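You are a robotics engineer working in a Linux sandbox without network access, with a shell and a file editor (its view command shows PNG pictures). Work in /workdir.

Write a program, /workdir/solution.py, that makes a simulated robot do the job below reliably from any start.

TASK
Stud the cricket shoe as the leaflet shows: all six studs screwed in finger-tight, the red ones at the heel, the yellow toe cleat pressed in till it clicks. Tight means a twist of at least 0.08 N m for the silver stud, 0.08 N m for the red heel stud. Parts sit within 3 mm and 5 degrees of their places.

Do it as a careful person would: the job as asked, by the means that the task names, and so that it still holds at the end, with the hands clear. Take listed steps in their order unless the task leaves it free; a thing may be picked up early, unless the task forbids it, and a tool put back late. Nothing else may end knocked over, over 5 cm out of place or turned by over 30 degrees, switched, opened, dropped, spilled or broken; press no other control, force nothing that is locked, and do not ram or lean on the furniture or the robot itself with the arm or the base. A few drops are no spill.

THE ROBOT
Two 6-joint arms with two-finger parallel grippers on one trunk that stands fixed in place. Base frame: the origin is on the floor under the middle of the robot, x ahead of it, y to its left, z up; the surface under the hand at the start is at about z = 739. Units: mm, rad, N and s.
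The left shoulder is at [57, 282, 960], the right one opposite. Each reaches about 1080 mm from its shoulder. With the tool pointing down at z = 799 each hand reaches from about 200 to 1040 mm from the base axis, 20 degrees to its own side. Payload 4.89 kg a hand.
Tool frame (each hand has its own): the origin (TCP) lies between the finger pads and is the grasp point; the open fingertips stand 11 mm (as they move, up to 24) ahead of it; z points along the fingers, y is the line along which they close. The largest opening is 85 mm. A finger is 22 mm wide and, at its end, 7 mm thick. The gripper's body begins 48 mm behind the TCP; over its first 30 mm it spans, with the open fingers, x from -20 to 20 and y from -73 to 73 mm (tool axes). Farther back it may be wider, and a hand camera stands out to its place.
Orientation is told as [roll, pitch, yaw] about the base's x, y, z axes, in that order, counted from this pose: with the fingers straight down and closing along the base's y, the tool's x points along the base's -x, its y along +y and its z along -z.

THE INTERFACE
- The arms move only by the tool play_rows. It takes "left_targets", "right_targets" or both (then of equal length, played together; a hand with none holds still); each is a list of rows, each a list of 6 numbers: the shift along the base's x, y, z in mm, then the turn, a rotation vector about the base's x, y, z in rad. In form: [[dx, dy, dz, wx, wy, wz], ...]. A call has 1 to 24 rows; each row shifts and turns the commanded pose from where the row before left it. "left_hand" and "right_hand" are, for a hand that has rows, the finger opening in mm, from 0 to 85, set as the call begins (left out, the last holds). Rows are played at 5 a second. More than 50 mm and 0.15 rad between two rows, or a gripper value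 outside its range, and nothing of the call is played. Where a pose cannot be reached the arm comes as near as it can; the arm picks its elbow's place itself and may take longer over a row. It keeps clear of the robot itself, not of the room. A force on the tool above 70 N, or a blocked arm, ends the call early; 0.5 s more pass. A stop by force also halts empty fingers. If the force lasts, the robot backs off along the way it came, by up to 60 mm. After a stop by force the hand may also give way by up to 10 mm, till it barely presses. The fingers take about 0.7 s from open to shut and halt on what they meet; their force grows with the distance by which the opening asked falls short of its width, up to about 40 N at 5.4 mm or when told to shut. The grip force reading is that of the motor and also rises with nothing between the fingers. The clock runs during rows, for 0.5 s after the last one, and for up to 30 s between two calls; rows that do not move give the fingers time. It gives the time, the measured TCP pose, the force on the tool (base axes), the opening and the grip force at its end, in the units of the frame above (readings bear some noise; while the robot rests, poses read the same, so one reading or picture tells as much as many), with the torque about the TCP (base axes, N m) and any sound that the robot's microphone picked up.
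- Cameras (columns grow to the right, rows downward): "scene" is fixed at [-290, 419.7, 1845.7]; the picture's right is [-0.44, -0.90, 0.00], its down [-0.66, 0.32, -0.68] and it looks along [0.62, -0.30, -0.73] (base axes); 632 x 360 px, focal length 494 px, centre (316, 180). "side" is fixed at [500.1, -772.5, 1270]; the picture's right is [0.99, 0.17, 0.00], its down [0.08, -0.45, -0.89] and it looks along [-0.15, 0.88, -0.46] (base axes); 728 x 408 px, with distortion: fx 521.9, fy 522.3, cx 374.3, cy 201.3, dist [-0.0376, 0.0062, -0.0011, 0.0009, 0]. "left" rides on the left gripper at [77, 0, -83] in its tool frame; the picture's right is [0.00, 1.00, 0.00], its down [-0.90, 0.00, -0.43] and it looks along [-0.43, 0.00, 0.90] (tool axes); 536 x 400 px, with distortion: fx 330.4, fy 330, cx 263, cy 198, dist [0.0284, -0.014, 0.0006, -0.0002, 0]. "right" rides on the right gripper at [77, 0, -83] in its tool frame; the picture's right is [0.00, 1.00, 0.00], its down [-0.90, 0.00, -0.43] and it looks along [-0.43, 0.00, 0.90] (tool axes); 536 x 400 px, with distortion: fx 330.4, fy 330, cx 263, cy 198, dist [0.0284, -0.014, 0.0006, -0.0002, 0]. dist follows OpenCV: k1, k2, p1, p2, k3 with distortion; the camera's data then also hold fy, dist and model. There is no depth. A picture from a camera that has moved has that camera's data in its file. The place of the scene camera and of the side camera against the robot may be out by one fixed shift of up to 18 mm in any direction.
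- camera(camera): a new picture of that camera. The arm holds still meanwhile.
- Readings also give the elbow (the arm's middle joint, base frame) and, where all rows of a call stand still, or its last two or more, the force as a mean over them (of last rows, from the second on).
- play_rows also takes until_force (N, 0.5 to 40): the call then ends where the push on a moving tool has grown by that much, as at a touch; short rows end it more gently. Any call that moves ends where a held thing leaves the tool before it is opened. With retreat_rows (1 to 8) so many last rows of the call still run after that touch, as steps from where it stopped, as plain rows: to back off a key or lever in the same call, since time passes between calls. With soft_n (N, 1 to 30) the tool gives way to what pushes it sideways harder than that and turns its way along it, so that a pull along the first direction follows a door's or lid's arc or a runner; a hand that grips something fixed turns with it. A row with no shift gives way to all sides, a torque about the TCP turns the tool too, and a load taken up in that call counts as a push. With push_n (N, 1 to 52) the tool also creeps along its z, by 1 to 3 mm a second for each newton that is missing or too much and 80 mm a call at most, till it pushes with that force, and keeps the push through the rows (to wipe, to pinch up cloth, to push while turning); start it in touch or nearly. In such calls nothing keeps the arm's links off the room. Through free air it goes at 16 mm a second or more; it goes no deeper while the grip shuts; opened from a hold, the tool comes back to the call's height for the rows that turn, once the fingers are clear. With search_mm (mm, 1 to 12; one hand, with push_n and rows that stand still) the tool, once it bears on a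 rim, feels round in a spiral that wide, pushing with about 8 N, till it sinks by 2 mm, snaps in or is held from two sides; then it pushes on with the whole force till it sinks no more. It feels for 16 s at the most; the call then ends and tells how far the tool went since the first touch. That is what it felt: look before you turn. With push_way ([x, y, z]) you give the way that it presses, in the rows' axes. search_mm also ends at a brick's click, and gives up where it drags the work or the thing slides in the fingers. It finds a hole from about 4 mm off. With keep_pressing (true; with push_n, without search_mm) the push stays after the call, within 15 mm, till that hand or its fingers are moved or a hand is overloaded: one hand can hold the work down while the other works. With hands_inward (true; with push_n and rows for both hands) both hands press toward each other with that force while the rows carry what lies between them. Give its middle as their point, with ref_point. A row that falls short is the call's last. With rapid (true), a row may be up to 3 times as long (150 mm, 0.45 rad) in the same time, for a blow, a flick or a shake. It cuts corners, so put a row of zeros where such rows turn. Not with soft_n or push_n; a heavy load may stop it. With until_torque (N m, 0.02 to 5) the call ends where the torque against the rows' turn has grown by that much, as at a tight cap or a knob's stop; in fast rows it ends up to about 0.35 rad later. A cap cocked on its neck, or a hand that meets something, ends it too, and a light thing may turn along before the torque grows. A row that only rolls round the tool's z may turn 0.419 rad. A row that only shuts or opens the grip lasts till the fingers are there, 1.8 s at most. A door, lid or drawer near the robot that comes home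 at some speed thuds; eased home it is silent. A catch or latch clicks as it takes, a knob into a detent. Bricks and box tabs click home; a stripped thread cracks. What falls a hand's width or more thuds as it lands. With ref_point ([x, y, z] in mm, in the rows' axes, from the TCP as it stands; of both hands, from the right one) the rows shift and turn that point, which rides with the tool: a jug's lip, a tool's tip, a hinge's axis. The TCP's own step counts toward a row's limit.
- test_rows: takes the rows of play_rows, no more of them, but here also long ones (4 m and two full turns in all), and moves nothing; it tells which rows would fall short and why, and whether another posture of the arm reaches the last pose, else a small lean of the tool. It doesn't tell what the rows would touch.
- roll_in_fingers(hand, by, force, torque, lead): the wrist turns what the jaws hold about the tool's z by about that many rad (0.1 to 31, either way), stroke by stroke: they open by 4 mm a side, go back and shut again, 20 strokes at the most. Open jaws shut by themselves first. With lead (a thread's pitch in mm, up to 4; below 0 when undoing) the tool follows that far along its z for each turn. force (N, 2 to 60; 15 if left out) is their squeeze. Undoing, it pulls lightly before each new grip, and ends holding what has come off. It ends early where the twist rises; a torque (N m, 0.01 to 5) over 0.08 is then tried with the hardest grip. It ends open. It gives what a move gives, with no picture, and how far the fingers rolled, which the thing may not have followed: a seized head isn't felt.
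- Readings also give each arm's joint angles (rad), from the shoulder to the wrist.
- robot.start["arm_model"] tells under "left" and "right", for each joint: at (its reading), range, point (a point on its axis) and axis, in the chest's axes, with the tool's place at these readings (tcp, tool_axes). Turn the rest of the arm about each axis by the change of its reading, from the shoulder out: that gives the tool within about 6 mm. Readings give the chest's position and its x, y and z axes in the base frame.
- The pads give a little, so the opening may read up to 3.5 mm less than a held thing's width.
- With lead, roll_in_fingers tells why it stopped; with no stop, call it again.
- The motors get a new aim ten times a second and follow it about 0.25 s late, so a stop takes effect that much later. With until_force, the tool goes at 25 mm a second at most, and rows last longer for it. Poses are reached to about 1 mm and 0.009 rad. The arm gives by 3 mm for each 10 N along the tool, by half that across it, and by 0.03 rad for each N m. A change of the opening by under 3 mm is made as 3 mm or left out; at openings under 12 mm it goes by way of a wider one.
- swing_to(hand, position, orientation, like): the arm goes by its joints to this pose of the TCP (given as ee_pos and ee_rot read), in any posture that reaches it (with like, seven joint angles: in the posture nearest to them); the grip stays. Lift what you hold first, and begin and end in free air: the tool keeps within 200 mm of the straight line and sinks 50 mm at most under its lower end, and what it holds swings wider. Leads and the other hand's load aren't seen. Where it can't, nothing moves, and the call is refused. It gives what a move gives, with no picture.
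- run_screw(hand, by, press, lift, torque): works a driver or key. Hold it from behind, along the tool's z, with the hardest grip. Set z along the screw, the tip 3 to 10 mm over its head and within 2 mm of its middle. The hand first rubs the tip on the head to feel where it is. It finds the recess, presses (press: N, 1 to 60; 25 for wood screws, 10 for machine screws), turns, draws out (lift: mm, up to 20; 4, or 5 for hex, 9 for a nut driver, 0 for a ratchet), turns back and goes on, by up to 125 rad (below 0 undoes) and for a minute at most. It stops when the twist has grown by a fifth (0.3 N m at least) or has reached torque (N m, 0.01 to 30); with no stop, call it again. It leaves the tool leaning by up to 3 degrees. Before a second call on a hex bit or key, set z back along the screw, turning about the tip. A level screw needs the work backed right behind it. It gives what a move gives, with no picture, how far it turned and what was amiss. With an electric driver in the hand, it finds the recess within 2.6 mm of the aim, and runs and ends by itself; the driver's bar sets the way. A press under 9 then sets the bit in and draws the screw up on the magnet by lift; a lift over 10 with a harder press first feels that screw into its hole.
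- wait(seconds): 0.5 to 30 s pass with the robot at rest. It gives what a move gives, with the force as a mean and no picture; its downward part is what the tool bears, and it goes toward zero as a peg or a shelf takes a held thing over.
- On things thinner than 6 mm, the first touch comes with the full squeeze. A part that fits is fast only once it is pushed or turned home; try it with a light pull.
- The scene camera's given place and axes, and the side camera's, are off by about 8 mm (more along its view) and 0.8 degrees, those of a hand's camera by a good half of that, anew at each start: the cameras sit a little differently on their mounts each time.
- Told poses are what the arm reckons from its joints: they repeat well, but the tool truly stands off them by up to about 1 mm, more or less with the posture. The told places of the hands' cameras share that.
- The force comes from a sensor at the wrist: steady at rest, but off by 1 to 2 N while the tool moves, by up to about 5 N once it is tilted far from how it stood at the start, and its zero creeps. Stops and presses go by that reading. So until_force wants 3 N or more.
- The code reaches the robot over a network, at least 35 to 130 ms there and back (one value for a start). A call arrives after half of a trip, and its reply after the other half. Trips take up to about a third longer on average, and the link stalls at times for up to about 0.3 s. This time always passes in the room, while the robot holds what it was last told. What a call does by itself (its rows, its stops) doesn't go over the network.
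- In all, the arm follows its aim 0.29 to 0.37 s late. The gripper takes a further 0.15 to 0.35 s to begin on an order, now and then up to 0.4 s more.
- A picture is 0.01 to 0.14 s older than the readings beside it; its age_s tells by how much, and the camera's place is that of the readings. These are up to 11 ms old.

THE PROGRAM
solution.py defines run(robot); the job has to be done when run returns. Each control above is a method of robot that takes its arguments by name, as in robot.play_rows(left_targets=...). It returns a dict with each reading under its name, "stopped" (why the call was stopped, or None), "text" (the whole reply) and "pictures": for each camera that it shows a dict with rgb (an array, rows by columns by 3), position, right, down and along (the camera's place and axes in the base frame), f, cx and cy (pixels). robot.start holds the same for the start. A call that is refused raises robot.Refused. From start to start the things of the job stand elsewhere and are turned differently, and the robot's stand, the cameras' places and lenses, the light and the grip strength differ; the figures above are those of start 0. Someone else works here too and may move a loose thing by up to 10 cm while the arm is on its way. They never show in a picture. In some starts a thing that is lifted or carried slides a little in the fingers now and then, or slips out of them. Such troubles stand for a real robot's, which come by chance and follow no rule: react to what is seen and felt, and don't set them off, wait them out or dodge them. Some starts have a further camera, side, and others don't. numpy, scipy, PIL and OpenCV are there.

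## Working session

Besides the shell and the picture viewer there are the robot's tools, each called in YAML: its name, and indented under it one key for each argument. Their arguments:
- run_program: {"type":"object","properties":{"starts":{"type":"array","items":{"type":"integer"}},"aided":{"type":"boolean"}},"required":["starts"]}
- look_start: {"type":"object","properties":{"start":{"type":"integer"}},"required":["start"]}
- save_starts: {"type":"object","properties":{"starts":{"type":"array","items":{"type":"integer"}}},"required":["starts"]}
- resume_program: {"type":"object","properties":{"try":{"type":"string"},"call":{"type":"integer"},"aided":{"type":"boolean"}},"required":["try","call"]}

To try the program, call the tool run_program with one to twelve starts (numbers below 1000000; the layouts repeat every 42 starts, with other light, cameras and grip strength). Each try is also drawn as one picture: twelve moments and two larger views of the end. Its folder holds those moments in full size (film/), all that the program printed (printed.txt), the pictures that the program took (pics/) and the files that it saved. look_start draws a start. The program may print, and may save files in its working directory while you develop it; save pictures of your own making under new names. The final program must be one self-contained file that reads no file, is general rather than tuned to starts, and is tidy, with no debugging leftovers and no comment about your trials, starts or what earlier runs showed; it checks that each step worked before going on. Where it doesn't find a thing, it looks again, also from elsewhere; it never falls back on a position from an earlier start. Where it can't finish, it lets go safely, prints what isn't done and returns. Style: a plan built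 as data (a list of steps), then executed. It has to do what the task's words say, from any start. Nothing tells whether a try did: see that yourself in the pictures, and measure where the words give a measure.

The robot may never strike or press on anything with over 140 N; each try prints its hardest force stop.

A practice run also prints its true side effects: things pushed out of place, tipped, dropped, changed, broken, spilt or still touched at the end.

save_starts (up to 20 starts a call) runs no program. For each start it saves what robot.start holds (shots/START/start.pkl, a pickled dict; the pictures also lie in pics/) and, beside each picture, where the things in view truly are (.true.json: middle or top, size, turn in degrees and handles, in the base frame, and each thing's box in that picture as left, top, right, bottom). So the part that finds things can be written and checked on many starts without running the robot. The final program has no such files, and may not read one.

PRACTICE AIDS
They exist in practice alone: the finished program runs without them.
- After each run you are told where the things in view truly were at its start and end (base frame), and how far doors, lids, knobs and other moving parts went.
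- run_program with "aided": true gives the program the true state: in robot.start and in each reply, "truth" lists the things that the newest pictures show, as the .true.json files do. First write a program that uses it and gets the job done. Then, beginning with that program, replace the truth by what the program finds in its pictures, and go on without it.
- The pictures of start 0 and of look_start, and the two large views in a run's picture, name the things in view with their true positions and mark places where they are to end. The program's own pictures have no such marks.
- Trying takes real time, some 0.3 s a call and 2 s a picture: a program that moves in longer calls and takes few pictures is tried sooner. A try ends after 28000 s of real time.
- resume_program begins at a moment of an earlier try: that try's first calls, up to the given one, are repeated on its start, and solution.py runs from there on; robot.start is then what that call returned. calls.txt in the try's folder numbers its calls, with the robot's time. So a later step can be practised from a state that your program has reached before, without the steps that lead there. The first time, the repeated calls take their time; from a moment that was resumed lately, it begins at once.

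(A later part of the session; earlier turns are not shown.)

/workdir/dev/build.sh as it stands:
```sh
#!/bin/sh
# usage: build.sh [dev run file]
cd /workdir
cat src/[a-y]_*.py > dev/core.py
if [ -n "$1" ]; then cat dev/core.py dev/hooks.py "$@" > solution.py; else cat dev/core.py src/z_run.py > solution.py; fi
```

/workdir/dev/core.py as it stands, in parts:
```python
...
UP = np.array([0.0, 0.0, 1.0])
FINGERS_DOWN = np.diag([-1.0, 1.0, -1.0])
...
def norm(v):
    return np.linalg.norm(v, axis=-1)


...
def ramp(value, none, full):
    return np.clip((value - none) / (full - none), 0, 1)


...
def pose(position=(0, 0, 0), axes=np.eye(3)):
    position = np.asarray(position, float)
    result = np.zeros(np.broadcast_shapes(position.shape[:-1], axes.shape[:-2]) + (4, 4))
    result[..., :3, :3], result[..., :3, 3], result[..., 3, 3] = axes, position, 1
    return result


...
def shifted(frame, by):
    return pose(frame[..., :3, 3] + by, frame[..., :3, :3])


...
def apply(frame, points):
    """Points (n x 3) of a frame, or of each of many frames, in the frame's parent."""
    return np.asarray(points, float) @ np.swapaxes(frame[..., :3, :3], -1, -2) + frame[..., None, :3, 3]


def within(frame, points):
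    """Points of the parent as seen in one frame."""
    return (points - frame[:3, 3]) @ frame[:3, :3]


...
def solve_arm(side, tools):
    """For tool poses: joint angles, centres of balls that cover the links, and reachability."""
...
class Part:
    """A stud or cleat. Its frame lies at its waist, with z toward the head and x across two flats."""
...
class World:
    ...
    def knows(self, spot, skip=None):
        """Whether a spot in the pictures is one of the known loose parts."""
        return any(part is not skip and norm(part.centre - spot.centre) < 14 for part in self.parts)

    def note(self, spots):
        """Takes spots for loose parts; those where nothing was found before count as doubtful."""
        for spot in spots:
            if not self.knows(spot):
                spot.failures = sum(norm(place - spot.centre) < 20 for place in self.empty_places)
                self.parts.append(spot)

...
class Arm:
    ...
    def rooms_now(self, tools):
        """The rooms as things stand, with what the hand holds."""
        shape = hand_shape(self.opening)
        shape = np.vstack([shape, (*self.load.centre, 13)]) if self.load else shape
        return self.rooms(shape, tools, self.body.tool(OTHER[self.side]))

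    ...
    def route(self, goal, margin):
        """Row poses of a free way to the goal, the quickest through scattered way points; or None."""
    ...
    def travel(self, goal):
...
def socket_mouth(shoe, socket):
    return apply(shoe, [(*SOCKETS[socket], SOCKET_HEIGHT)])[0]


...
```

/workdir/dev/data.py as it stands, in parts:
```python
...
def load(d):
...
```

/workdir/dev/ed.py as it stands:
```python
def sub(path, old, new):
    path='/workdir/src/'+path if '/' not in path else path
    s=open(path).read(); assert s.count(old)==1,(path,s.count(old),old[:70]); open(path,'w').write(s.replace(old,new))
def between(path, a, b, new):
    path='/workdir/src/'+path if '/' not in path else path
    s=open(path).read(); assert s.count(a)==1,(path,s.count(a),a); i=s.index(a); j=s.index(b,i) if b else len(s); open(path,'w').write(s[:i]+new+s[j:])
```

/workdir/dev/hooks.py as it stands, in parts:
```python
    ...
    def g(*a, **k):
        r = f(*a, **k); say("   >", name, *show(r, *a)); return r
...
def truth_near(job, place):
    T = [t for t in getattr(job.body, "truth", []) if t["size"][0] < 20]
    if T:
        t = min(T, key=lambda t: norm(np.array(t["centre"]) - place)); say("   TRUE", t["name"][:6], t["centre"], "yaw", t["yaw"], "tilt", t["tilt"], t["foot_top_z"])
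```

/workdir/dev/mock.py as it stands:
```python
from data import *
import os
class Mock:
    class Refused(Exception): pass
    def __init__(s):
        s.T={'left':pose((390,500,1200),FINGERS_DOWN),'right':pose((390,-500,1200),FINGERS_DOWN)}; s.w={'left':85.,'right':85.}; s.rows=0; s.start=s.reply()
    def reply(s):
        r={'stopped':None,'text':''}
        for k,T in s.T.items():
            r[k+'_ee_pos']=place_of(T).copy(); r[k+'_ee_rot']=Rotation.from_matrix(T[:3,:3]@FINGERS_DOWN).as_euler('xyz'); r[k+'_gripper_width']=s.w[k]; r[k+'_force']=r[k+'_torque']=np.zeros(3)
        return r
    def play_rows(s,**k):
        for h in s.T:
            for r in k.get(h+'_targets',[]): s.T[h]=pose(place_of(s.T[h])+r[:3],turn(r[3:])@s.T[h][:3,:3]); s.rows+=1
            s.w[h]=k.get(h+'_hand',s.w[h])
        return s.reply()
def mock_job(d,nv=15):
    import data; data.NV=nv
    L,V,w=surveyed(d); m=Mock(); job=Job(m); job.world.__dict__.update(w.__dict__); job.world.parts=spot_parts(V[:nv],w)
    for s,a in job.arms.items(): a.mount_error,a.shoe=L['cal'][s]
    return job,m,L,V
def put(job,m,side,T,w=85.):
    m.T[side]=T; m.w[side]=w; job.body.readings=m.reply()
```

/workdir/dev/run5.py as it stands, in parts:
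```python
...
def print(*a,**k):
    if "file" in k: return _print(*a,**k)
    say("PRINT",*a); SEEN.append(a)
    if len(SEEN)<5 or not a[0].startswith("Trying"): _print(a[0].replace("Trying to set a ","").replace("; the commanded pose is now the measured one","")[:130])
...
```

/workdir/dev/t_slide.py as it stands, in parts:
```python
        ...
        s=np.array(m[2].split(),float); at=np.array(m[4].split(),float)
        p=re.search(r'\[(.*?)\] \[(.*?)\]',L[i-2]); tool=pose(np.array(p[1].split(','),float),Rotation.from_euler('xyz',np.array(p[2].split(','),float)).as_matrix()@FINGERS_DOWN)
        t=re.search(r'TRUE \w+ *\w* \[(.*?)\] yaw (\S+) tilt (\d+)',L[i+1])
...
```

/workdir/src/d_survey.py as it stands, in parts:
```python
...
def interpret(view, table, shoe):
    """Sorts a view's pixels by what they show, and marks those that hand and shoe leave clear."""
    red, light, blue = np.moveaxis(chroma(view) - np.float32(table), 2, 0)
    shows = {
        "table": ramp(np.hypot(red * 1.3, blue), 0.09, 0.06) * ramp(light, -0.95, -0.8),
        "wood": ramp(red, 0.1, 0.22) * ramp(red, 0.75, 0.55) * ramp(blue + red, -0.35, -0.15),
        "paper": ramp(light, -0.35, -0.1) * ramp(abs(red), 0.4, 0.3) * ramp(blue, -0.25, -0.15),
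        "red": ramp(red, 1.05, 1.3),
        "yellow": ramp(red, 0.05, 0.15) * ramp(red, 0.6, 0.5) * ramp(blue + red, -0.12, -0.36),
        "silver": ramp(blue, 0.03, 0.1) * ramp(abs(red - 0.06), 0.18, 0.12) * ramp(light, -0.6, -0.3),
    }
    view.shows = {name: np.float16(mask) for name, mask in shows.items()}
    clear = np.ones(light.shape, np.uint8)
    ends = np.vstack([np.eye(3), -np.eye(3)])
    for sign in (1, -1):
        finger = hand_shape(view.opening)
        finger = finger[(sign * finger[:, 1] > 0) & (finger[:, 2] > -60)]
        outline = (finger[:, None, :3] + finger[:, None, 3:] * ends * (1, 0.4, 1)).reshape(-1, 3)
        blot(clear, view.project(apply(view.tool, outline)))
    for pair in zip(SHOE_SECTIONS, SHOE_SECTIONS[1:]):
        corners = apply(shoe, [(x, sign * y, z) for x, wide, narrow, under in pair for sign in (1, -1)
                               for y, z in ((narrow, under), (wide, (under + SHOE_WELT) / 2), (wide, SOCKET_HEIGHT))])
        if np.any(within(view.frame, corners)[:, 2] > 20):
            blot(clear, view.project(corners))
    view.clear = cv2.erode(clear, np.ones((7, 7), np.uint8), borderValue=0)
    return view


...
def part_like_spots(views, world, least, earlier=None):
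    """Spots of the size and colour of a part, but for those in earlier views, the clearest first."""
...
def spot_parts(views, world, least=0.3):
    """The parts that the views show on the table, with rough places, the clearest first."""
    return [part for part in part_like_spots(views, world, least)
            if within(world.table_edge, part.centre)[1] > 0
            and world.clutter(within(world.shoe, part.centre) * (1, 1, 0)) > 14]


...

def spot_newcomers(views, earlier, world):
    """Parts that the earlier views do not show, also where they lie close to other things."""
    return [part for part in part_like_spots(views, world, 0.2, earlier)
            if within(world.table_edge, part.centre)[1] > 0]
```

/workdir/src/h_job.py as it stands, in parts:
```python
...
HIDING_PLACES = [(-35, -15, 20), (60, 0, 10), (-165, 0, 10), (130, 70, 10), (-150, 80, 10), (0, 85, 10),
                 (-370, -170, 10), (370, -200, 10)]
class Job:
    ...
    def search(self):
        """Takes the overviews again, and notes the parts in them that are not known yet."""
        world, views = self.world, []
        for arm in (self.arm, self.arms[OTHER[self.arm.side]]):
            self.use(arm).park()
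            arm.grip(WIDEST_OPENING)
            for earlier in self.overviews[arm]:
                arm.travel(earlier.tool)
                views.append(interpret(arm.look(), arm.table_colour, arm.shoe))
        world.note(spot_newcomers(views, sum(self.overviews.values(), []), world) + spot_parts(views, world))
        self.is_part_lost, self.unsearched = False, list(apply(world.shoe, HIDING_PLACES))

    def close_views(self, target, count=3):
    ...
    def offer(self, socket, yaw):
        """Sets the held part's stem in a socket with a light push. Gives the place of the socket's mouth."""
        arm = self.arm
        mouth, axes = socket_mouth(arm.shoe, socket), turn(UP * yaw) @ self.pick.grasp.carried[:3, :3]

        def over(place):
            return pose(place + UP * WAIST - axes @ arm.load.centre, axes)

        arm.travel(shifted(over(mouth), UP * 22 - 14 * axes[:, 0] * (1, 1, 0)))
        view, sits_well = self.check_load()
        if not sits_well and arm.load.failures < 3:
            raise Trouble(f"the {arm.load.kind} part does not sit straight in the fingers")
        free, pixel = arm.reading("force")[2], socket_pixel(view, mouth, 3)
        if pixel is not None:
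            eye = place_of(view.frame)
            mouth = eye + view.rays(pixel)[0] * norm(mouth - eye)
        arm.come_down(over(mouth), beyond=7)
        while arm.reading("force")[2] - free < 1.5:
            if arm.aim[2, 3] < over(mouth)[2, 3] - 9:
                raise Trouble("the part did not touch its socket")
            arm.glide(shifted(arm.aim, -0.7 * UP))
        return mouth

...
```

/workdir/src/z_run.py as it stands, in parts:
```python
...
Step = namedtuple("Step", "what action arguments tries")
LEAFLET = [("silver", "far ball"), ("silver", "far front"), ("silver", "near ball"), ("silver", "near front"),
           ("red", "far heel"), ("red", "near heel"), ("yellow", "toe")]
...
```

```bash
cd /workdir && python - <<'E'
import sys; sys.path.insert(0,'dev')
from ed import *
sub('d_survey.py','''        "silver": ramp(blue, 0.03, 0.1) * ramp(abs(red - 0.06), 0.18, 0.12) * ramp(light, -0.6, -0.3),
''','''        "silver": (ramp(blue + 0.6 * np.clip(red, 0, 0.12), 0.05, 0.12) * ramp(abs(red - 0.06), 0.18, 0.12)
                   * ramp(light, -0.65, -0.35)),
''')
sub('d_survey.py','''def spot_newcomers(views, earlier, world):
    """Parts that the earlier views do not show, also where they lie close to other things."""
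    return [part for part in part_like_spots(views, world, 0.2, earlier)''','''def spot_newcomers(views, earlier, world, least):
    """Parts that the earlier views do not show, also where they lie close to other things."""
    return [part for part in part_like_spots(views, world, least, earlier)''')
sub('h_job.py','''        world.note(spot_newcomers(views, sum(self.overviews.values(), []), world) + spot_parts(views, world))
        self.is_part_lost, self.unsearched = False, list(apply(world.shoe, HIDING_PLACES))
''','''        first_views = sum(self.overviews.values(), [])
        world.note(spot_newcomers(views, first_views, world, 0.2) + spot_parts(views, world))
        faint = [spot.centre for spot in spot_newcomers(views, first_views, world, 0.07) if not world.knows(spot)]
        self.is_part_lost, self.unsearched = False, faint[:3] + list(apply(world.shoe, HIDING_PLACES))
''')
E
cat > dev/t_drops.py <<'E'
import re,glob,sys
from collections import Counter
C=Counter()
for run in sys.argv[1:]:
  for f in sorted(glob.glob('/workdir/runs/%s_*/trace.txt'%run)):
    s=''; kind='?'; cur=None; seq=[]
    for l in open(f):
        m=re.search(r'> fit_part (\w+) .*tilt (\d+)',l)
        if m: kind,tilt=m[1][0],int(m[2])
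        if l.startswith('PICK'):
            m=re.search(r'lean (\d+) put lean (-?\d+) to tilt (\d+)',l); cur=dict(k=kind,tilt=tilt,lean=int(m[1]),to=int(m[3]),out='',t0=None,t=0,what='m'); seq.append(cur)
        m=re.match(r'\d+ (\S+) [lr] (\w+)<(\w+)',l)
        if m and cur:
            if m[2]=='grip' and m[3]=='take': cur['t0']=float(m[1])
            if m[3]=='offer': cur['what']='F'
            if 'left the tool' in l and not cur['out']: cur['out']='X%s%.0f'%(m[2][0],float(m[1])-cur['t0'])
        if 'sit straight' in l: cur['out']+='S'
        if 'has slipped out' in l: cur['out']+='Y'
    if any(c['out'] for c in seq): print(f.split('/')[3],' '.join('%s%s%d%s'%(c['k'],c['what'],c['lean'],':'+c['out'] if c['out'] else '') for c in seq))
    else: C['clean']+=1; C['cleancarries']+=len(seq)
print(C)
E
python dev/t_drops.py 024 028 034 035 036 037
```

```text
024_start13 sF0 sF0 sF0 sm42 sF14 rm0:Xt6 rm0 rm54 rF0 rm21 rm10 rm39:Xw2 rm40 rF0 ym0 ym41 yF0
024_start14 sF0 sF0 sm0 sF0 sm40 sF0:Xt10
024_start18 sF0 sF0 sm0 sm54:Xw2 sm53 sF0
024_start6 sm32 sF0 sF0 sF0 sF0 rm53 rm0 rm46 rF0 rm42 rm54 rF0 ym42 ym38 yF0:Xt7 ym1:Xt6 ym34 yF14
028_start18 sF0 sF0 sm0 sm53 sF0 sm11 sm10 sF0 rm39:Xw2 rm40 rm0 rm39 rF0 rm32 rm40 rF0 ym31 yF0
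028_start20 sF0 sF0:Xt11 sm53 sm54 sF4 sF0 sF0 rm0 rm54 rF0 rm11 rm54 rF4 ym21 ym21 ym49 yF4
028_start22 sF0:Xt7 sF0 sm32 sF0 sm42 sm46 sm43 sF0 sF0 rm0 rm54 rF0 rm46 rF0 ym27:Xw1 ym46 ym44 yF0
028_start24 sF0 sF4 sF0 sm0:Xw2 sm0 sm53 sF0 rm32 rm46 rF0 rm42 rm46 rm4:Xw2 rF0 ym0 ym37 yF0
028_start27 sF0 sm10 sm54 sF4 sm43 sF7 sm0 sm46:Xt5 sm32 sm43 sF0 rm46:Xg10 rm21 rm53:Xg10 rm21 rm54:Xt6 rm0 rm43 rF0 rm0 rm57 rF0 ym37 yF0
028_start29 sF7 sF0 sF0:Xt7 sF0
034_start30 sF0 sm21 sF0 sF0 sF0:Xt6 sm10 sF0 rm10 rm40 rF0 rm0 rm53 rm53 rm0 rm54 rF0 ym0 ym38 yF0
034_start32 sF0 sF0 sm28 sF7:Xt7 sF34 sm21 sm40 sF0 rm10 rm39 rF0 rm21 rm40:Xt4 rm40 rF0:Xt4 rm0 rm46:Xt4 rm0 rm40 rF0 ym0:Xw2 ym0 ym38 yF0
034_start38 sm0 sF7 sF0 sm28 sF10 sm10 sm40 sF0 rm10 rm43 rF14 rm11 rm40:Xt5 rm0 rm43 rF0 ym38 yF0
034_start39 sF0 sF4 sF14 sF14 rm10 rm10:Xg5 rm10 rm54 rF0 rm32 rm40 rF0:Xt11 rm43 rF0 ym0 ym30 yF0
035_start4206 sF0 sm32:Xt3 sF0 sF0 sm21 sm54 sF0 rm21 rm47 rm40 rF0 rm0 rm46 rF0 ym42 ym38 yF0
036_start4210 sm39 sF0 sF0 sm42 sm53 sF14 sm43 sF0:Xt12 sm40 sF0 rm21 rm43 rF0
036_start4211 sF0 sF0 sF0 sF7 rm40 rF0 rm0 rm39:Xt7 rm0 rm39 rF0 ym10 ym44 yF0
036_start4213 sF0 sF0 sm46:Xt7 sF37 sm28 sF14 rm0 rm54 rF0 rm21 rm10 rm47:Xt5 rm0 rm39 rF0 ym0 ym41 yF0
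036_start4217 sF10 sm10 sF18:Xt7 sm35 sF10 sm32 sF37
036_start4218 sF0 sF0 sm0 sm53 sF0 sm11 sm10 sm0 sm32 sm43 sF0 rm40:Xt4 rm47:Xt3 rm0 rm40 rF0 rm53 rm39 rF0 ym38 yF0
037_start4210 sF0 sF0 sF14 sm32 sm43:Xt4 sm0 sm54:Xt5
037_start4217 sF18 sF18 sm35 sF10 sm0 sm40 sF14 rm46:Xt4 rm21 rm39 rF18 rm0 rm21:Xt3 rm40 rm40 rF0 ym21 ym30 yF4
037_start4221 sF0:Xt5 sm32 sm39 sF0 sF0 sF0:Xt4 sF0:Xt6 sm0 sm54 sF0 sm11 sm40:Xt4 sm39 sF7 rm54 rm54 rF10 rm43 rF7 ym45 yF7
037_start4223 sF0 sF0 sm0 sm54 sF0 sF0 rm54 rF0 rm0 rm53:Xt6 rm0 rm39 rF0:Xt5 rm40:Xt17 rm0 rm54 rF0 ym21 ym34 yF0
037_start4225 sF42:Xt6 sm43 sF42 sF39 sF24:S sm24:Xw2 sF24:S sm40 sF24:Xt5
Counter({'cleancarries': 492, 'clean': 36})
```

```bash
cd /workdir && sh dev/build.sh src/z_run.py dev/run5.py && cat > dev/t_falls.py <<'E'
from data import *
import re
for run in sys.argv[1:]:
  for f in sorted(glob.glob('/workdir/runs/%s_*/trace.txt'%run)):
    T=open(f).read().split('\n')
    if not any('left the tool' in l for l in T): continue
    L=pickle.load(open(f.replace('trace.txt','log.pkl'),'rb')); shoe=L['cal']['right'][1]
    def tip(l):
        p=re.search(r'\[(.*?)\] \[(.*?)\]',l); t=pose(np.array(p[1].split(','),float),Rotation.from_euler('xyz',np.array(p[2].split(','),float)).as_matrix()@FINGERS_DOWN); return within(shoe,apply(t,[(0,0,22)])[0])
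    for i,l in enumerate(T):
        if ' grip<take' in l: g=l; n0=int(l.split()[0])
        if 'left the tool' in l and l[0].isdigit():
            n=int(l.split()[0]); before=[np.array(t['centre']) for v in L['views'] if v['n']<n0 for t in v['truth'] or [] if t['size'][0]<20]
            new={tuple(within(shoe,np.array(t['centre'])).round(-1).astype(int).tolist()) for v in [v for v in L['views'] if v['n']>n][:14] for t in v['truth'] or [] if t['size'][0]<20 and norm(np.array(before)-t['centre']).min()>4}
            a,b=tip(g),tip(l)
            print(f.split('/')[3].replace('_start','/'),l.split()[3][:14],re.search(r'row \d+',l)[0],'of',l.split()[4],'dt %.1f'%(float(l.split()[1])-float(g.split()[1])),'from',a.round(),'at',b.round(),'d %.0f'%norm(a-b),'->',*list(new)[:1])
E
python dev/t_falls.py 024 028 034 035 036 037
```

```text
024/13 travel<put_dow row 18 of 18 dt 6.1 from [-122. -209.    6.] at [-196. -120.   50.] d 124 -> (-220, -130, 10)
024/13 withdraw<take< row 6 of 6 dt 1.8 from [136. -90.   9.] at [ 132. -108.   39.] d 35 ->
024/14 travel<offer<_ row 7 of 23 dt 10.0 from [ -31. -210.   12.] at [ -49. -178.   67.] d 66 -> (-90, -180, 10)
024/18 withdraw<take< row 6 of 6 dt 1.6 from [-241. -119.   11.] at [-221. -122.   34.] d 32 ->
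024/6 travel<offer<_ row 7 of 22 dt 7.2 from [-240.  -90.   12.] at [ -70. -167.   67.] d 195 -> (-150, -150, 30)
024/6 travel<put_dow row 18 of 24 dt 6.1 from [-138. -152.   24.] at [ -38. -138.   50.] d 104 -> (-30, -170, 10)
028/18 withdraw<take< row 6 of 6 dt 1.9 from [-169. -209.    9.] at [-172. -187.   43.] d 41 -> (-160, -190, 10)
028/20 travel<offer<_ row 14 of 16 dt 11.0 from [-216. -206.   12.] at [ 15. -42. 218.] d 350 -> (100, -30, 10)
028/22 travel<offer<_ row 19 of 24 dt 7.4 from [-187. -213.   11.] at [-148. -101.  170.] d 198 -> (-160, -30, 10)
028/22 withdraw<free_ row 4 of 6 dt 1.2 from [-99. -73.  14.] at [-98. -74.  24.] d 10 -> (-240, -90, 10)
028/24 withdraw<take< row 6 of 6 dt 1.8 from [  99. -192.   11.] at [  99. -192.   54.] d 43 -> (120, -180, 10)
028/24 withdraw<take< row 6 of 6 dt 1.8 from [-239.  -91.   10.] at [-237.  -92.   52.] d 42 ->
028/27 travel<put_dow row 13 of 23 dt 5.4 from [211. -90.  10.] at [202. -98.  43.] d 35 -> (240, -120, 10)
028/27 glide<come_dow row 4 of 4 dt 9.8 from [118. -94.  10.] at [122. -90.  18.] d 10 -> (100, -90, 10)
028/27 glide<come_dow row 4 of 4 dt 10.2 from [151. -88.  12.] at [149. -92.  17.] d 7 -> (160, -90, 10)
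028/27 travel<put_dow row 17 of 24 dt 6.3 from [152. -88.  11.] at [ 133. -108.   43.] d 43 -> (190, -120, 10)Traceback (most recent call last):
  File "/workdir/dev/t_falls.py", line 7, in <module>
    L=pickle.load(open(f.replace('trace.txt','log.pkl'),'rb')); shoe=L['cal']['right'][1]
                  ~~~~^^^^^^^^^^^^^^^^^^^^^^^^^^^^^^^^^^^^^^^
FileNotFoundError: [Errno 2] No such file or directory: '/workdir/runs/028_start29/log.pkl'
```

```bash
cd /workdir && python dev/t_falls.py 034 035 036 037 | grep offer; grep -h "travel<offer" runs/037_start422[0-4]/trace.txt | cut -c1-40 | head -0; python - <<'E'
import re,glob,numpy as np
D=[]
for f in glob.glob('/workdir/runs/03[4-7]_*/trace.txt'):
    t0=None
    for l in open(f):
        if ' grip<take' in l: t0=float(l.split()[1])
        if ' travel<offer' in l: t1=float(l.split()[1])
        if l.startswith('OFFER'): D.append(t1-t0)
print(len(D),np.percentile(D,[5,25,50,75,95]))
E
```

```text
034/30 travel<offer<_ row 13 of 24 dt 6.3 from [  30. -151.   12.] at [  56. -174.   66.] d 64 -> (50, -160, 10)
034/32 travel<offer<_ row 13 of 19 dt 7.4 from [  30. -105.   13.] at [ -44. -120.  149.] d 155 -> (-80, -220, 10)
034/32 travel<offer<_ row 6 of 12 dt 4.4 from [-239. -120.   12.] at [-190.  -59.  160.] d 168 -> (-210, -80, 10)
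034/39 travel<offer<_ row 11 of 12 dt 10.7 from [-224. -120.    9.] at [-123.  -49.  215.] d 240 -> (-150, -70, 10)
272 [ 6.555  8.9   10.6   11.925 14.645]Traceback (most recent call last):
  File "/workdir/dev/t_falls.py", line 13, in <module>
    n=int(l.split()[0]); before=[np.array(t['centre']) for v in L['views'] if v['n']<n0 for t in v['truth'] or [] if t['size'][0]<20]
                                                                                                                     ~^^^^^^^^
KeyError: 'size'
```

```bash
cd /workdir && ls shots | tr '\n' ' '; cat dev/shoes.py; python - <<'E'
import pickle,glob,numpy as np
seen={}
for f in sorted(glob.glob('/workdir/runs/0[23]*_*/log.pkl')):
    s=int(f.split('start')[1].split('/')[0])
    if s in seen: continue
    try: sh=pickle.load(open(f,'rb'))['cal']['right'][1]
    except Exception: continue
    if sh is None: continue
    seen[s]=(round(sh[0,3]),round(sh[1,3]),round(np.degrees(np.arctan2(sh[1,0],sh[0,0]))+90))
for k in range(42): print(k,[ (s,v) for s,v in seen.items() if s%42==k],end='; ')
E
```

```text
0 1 10 11 12 13 14 15 16 17 18 19 2 20 21 22 23 24 25 26 27 28 29 3 30 31 32 33 34 35 36 37 38 39 4 5 6 7 8 9 exec(open('/workdir/dev/lib0.py').read())
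import json
from scipy import ndimage as ndi
np.set_printoptions(precision=0,suppress=True,linewidth=200)
SOCK=np.array([[6.99,-29.44],[6.41,31.45],[54.91,-27],[54.38,26.93],[-109.87,-23.63],[-110.33,22.34],[97.52,-.64]])
def ray(p,uv):
    K,D=Kd(p); n=cv2.undistortPoints(np.array(uv,float).reshape(-1,1,2),K,D).reshape(-1,2)
    return np.c_[n,np.ones(len(n))]@camR(p).T
def onz(p,uv,z):
    d=ray(p,uv); return p['position']+d*((z-p['position'][2])/d[:,2])[:,None]
def find(p,z):
    f=cv2.GaussianBlur(p['rgb'].astype('f4'),(0,0),.7)
    m=ndi.binary_fill_holes((f[...,2]-np.maximum(f[...,0],f[...,1]))/(f.sum(2)+20)>0.06)
    n,lab,st,c=cv2.connectedComponentsWithStats(m.astype('u1'))
    c=c[1:][(st[1:,4]>12)&(st[1:,4]<5000)]
    if len(c)<4: return 0,0,0
    X=onz(p,c,z); X=X[:,0]+1j*X[:,1]; M=np.r_[SOCK[:,0]+1j*SOCK[:,1],-51]
    best=(0,0,0)
    for i in range(len(X)):
        for j in range(len(X)):
            for a in range(8):
                for b in range(a):
                    if i!=j and abs(abs(X[i]-X[j])-abs(M[a]-M[b]))<5 and abs(M[a]-M[b])>60:
                        r=(X[i]-X[j])/(M[a]-M[b]); r/=abs(r); t=(X[i]+X[j])/2-r*(M[a]+M[b])/2
                        s=np.exp(-(np.abs((r*M+t)[:,None]-X).min(1)/6)**2).sum()
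                        if s>best[0]: best=(s,t,r)
    return best
out={}
for s in range(40):
    d=pickle.load(open(f'shots/{s}/start.pkl','rb'))
    th=json.load(open(f'shots/{s}/pics/000_scene.true.json'))['things']
    tz=np.median([x['foot_top_z'][0] for x in th if x['tilt'] in(0,90)])
    B=[find(d['pictures'][c],tz+168) for c in('scene','side')]
    B=[b for b in B if b[0]>5]
    t=np.mean([b[1] for b in B]); r=np.mean([b[2] for b in B]); r/=abs(r)
    S=r*(SOCK[:,0]+1j*SOCK[:,1])+t; need=[]
    for q in S:
        best=99
        for h,sg in(('right',-1),('left',1)):
            e=q-(60+420j*sg); e/=abs(e)
            for l in range(0,70,2):
                R=rv(np.radians(l)*np.array([e.imag,-e.real,0]))@R0
                k=ik(h,np.array([q.real,q.imag,tz+172+25])-20*R[:,2],R)
                if k and k[1]>4: best=min(best,l); break
        need.append(best)
    rel=[((x['centre'][0]+1j*x['centre'][1])-t)/r for x in th[:7]]
    out[s]=(t,r,tz)
    print(s,len(B),f'{t.real:.0f},{t.imag:.0f} {np.degrees(np.angle(r)):.0f}',tz,need if max(need) else '',' '.join(f'({q.real:.0f},{q.imag:.0f})' for q in rel))
pickle.dump(out,open('dev/shoes.pkl','wb'))
0 [(0, (528, -60, 4)), (4200, (528, -60, 4))]; 1 [(1, (465, -114, -3)), (4201, (466, -113, -3))]; 2 [(2, (514, -7, 5)), (4202, (514, -7, 4))]; 3 [(3, (614, -113, -7)), (4203, (615, -115, -7))]; 4 [(4, (479, 7, 2)), (4204, (478, 7, 2))]; 5 [(5, (855, -62, -6)), (4205, (855, -61, -6))]; 6 [(6, (487, -40, 0)), (4206, (486, -41, 0))]; 7 [(7, (768, -97, -4)), (4207, (767, -98, -4))]; 8 [(8, (823, -53, 5)), (4208, (823, -53, 5))]; 9 [(9, (530, -129, 1)), (4209, (531, -128, 2))]; 10 [(10, (763, -59, -7)), (4210, (762, -59, -7))]; 11 [(11, (526, -111, -6)), (4211, (526, -111, -6))]; 12 [(12, (468, -165, 0)), (4212, (468, -165,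 0))]; 13 [(13, (547, -36, -4)), (4213, (547, -37, -4))]; 14 [(14, (528, -78, -3)), (4214, (528, -79, -2))]; 15 [(15, (868, -67, 6)), (4215, (869, -67, 6))]; 16 [(16, (480, -50, -3)), (4216, (480, -50, -3))]; 17 [(17, (868, -46, -4)), (4217, (869, -45, -4))]; 18 [(18, (668, -49, -7)), (4218, (669, -49, -7))]; 19 [(19, (533, -108, 1)), (4219, (532, -108, 1))]; 20 [(20, (820, -72, -3)), (4220, (820, -72, -3))]; 21 [(21, (812, -95, -5)), (4221, (812, -95, -5))]; 22 [(22, (555, -90, -5)), (4222, (556, -89, -5))]; 23 [(23, (508, -38, -2)), (4223, (510, -38, -2))]; 24 [(24, (500, -60, 2)), (4224, (498, -59, 2))]; 25 [(25, (946, 59, 39)), (4225, (946, 58, 39))]; 26 [(26, (763, -57, -7)), (4226, (763, -57, -7))]; 27 [(27, (555, -42, 4))]; 28 [(28, (720, -65, -4))]; 29 [(29, (496, 40, 2))]; 30 [(30, (473, -77, -4))]; 31 [(31, (827, -35, 0))]; 32 [(32, (516, -155, -2))]; 33 [(33, (495, -96, 1))]; 34 [(34, (718, -63, 4))]; 35 [(35, (892, -81, 2))]; 36 [(36, (517, -70, 2))]; 37 [(37, (689, -10, -6))]; 38 [(38, (534, -65, 6))]; 39 [(39, (701, -99, 2))]; 40 []; 41 []; 
```

```bash
cd /workdir && python - <<'E'
import sys; sys.path.insert(0,'dev')
from ed import *
sub('h_job.py','''        arm.travel(shifted(over(mouth), UP * 22 - 14 * axes[:, 0] * (1, 1, 0)))
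''','''        lookouts = shifted(over(mouth), UP * 22 - np.outer((14, 7, 0), axes[:, 0] * (1, 1, 0)))
        arm.travel(lookouts[solve_arm(arm.side, lookouts)[2].argmax()])
''')
sub('/workdir/dev/hooks.py','if t["size"][0] < 20]','if t.get("size", [99])[0] < 20]')
E
sh dev/build.sh src/z_run.py dev/run5.py && cat > /tmp/t1.py <<'E'
import sys; sys.path.insert(0,'/workdir/dev')
from mock import *
job,m,L,V=mock_job('runs/037_start4225')
w=job.world; arm=job.arms['right']
def P(p,r): return pose(p,Rotation.from_euler('xyz',r).as_matrix()@FINGERS_DOWN)
for s in ('far ball','far front'): w.fitted[s]=Part('silver',pose(socket_mouth(w.shoe,s)+UP*6))
arm.load=Part('silver',pose((0.46,0,24.05))); w.parts=[]
T=P([928.6,36.7,964.7],[0.002,-0.429,1.049]); G=P([917.9,-229.3,810.5],[0.003,-0.424,1.121])
for k in range(4):
    put(job,m,'right',T,14.0); arm.aim=T; t=time.time()
    way=arm.route(G,22.) or arm.route(G,10.)
    print(len(way),round(time.time()-t,1),arm.rooms_now(np.array(way)).min(axis=1).round())
E
python /tmp/t1.py
```

```text
13 0.3 [37. 57. 80. 80. 65. 67. 82. 95. 63. 33. 33. 32. 37.]
13 0.3 [27. 36. 56. 81. 81. 74. 83. 99. 66. 32. 32. 30. 37.]
18 0.4 [42. 66. 96. 96. 69. 44. 30. 28. 33. 31. 31. 32. 31. 31. 31. 33. 33. 37.]
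15 0.3 [40. 63. 63. 37. 29. 40. 57. 31. 31. 31. 31. 32. 32. 31. 37.]
```

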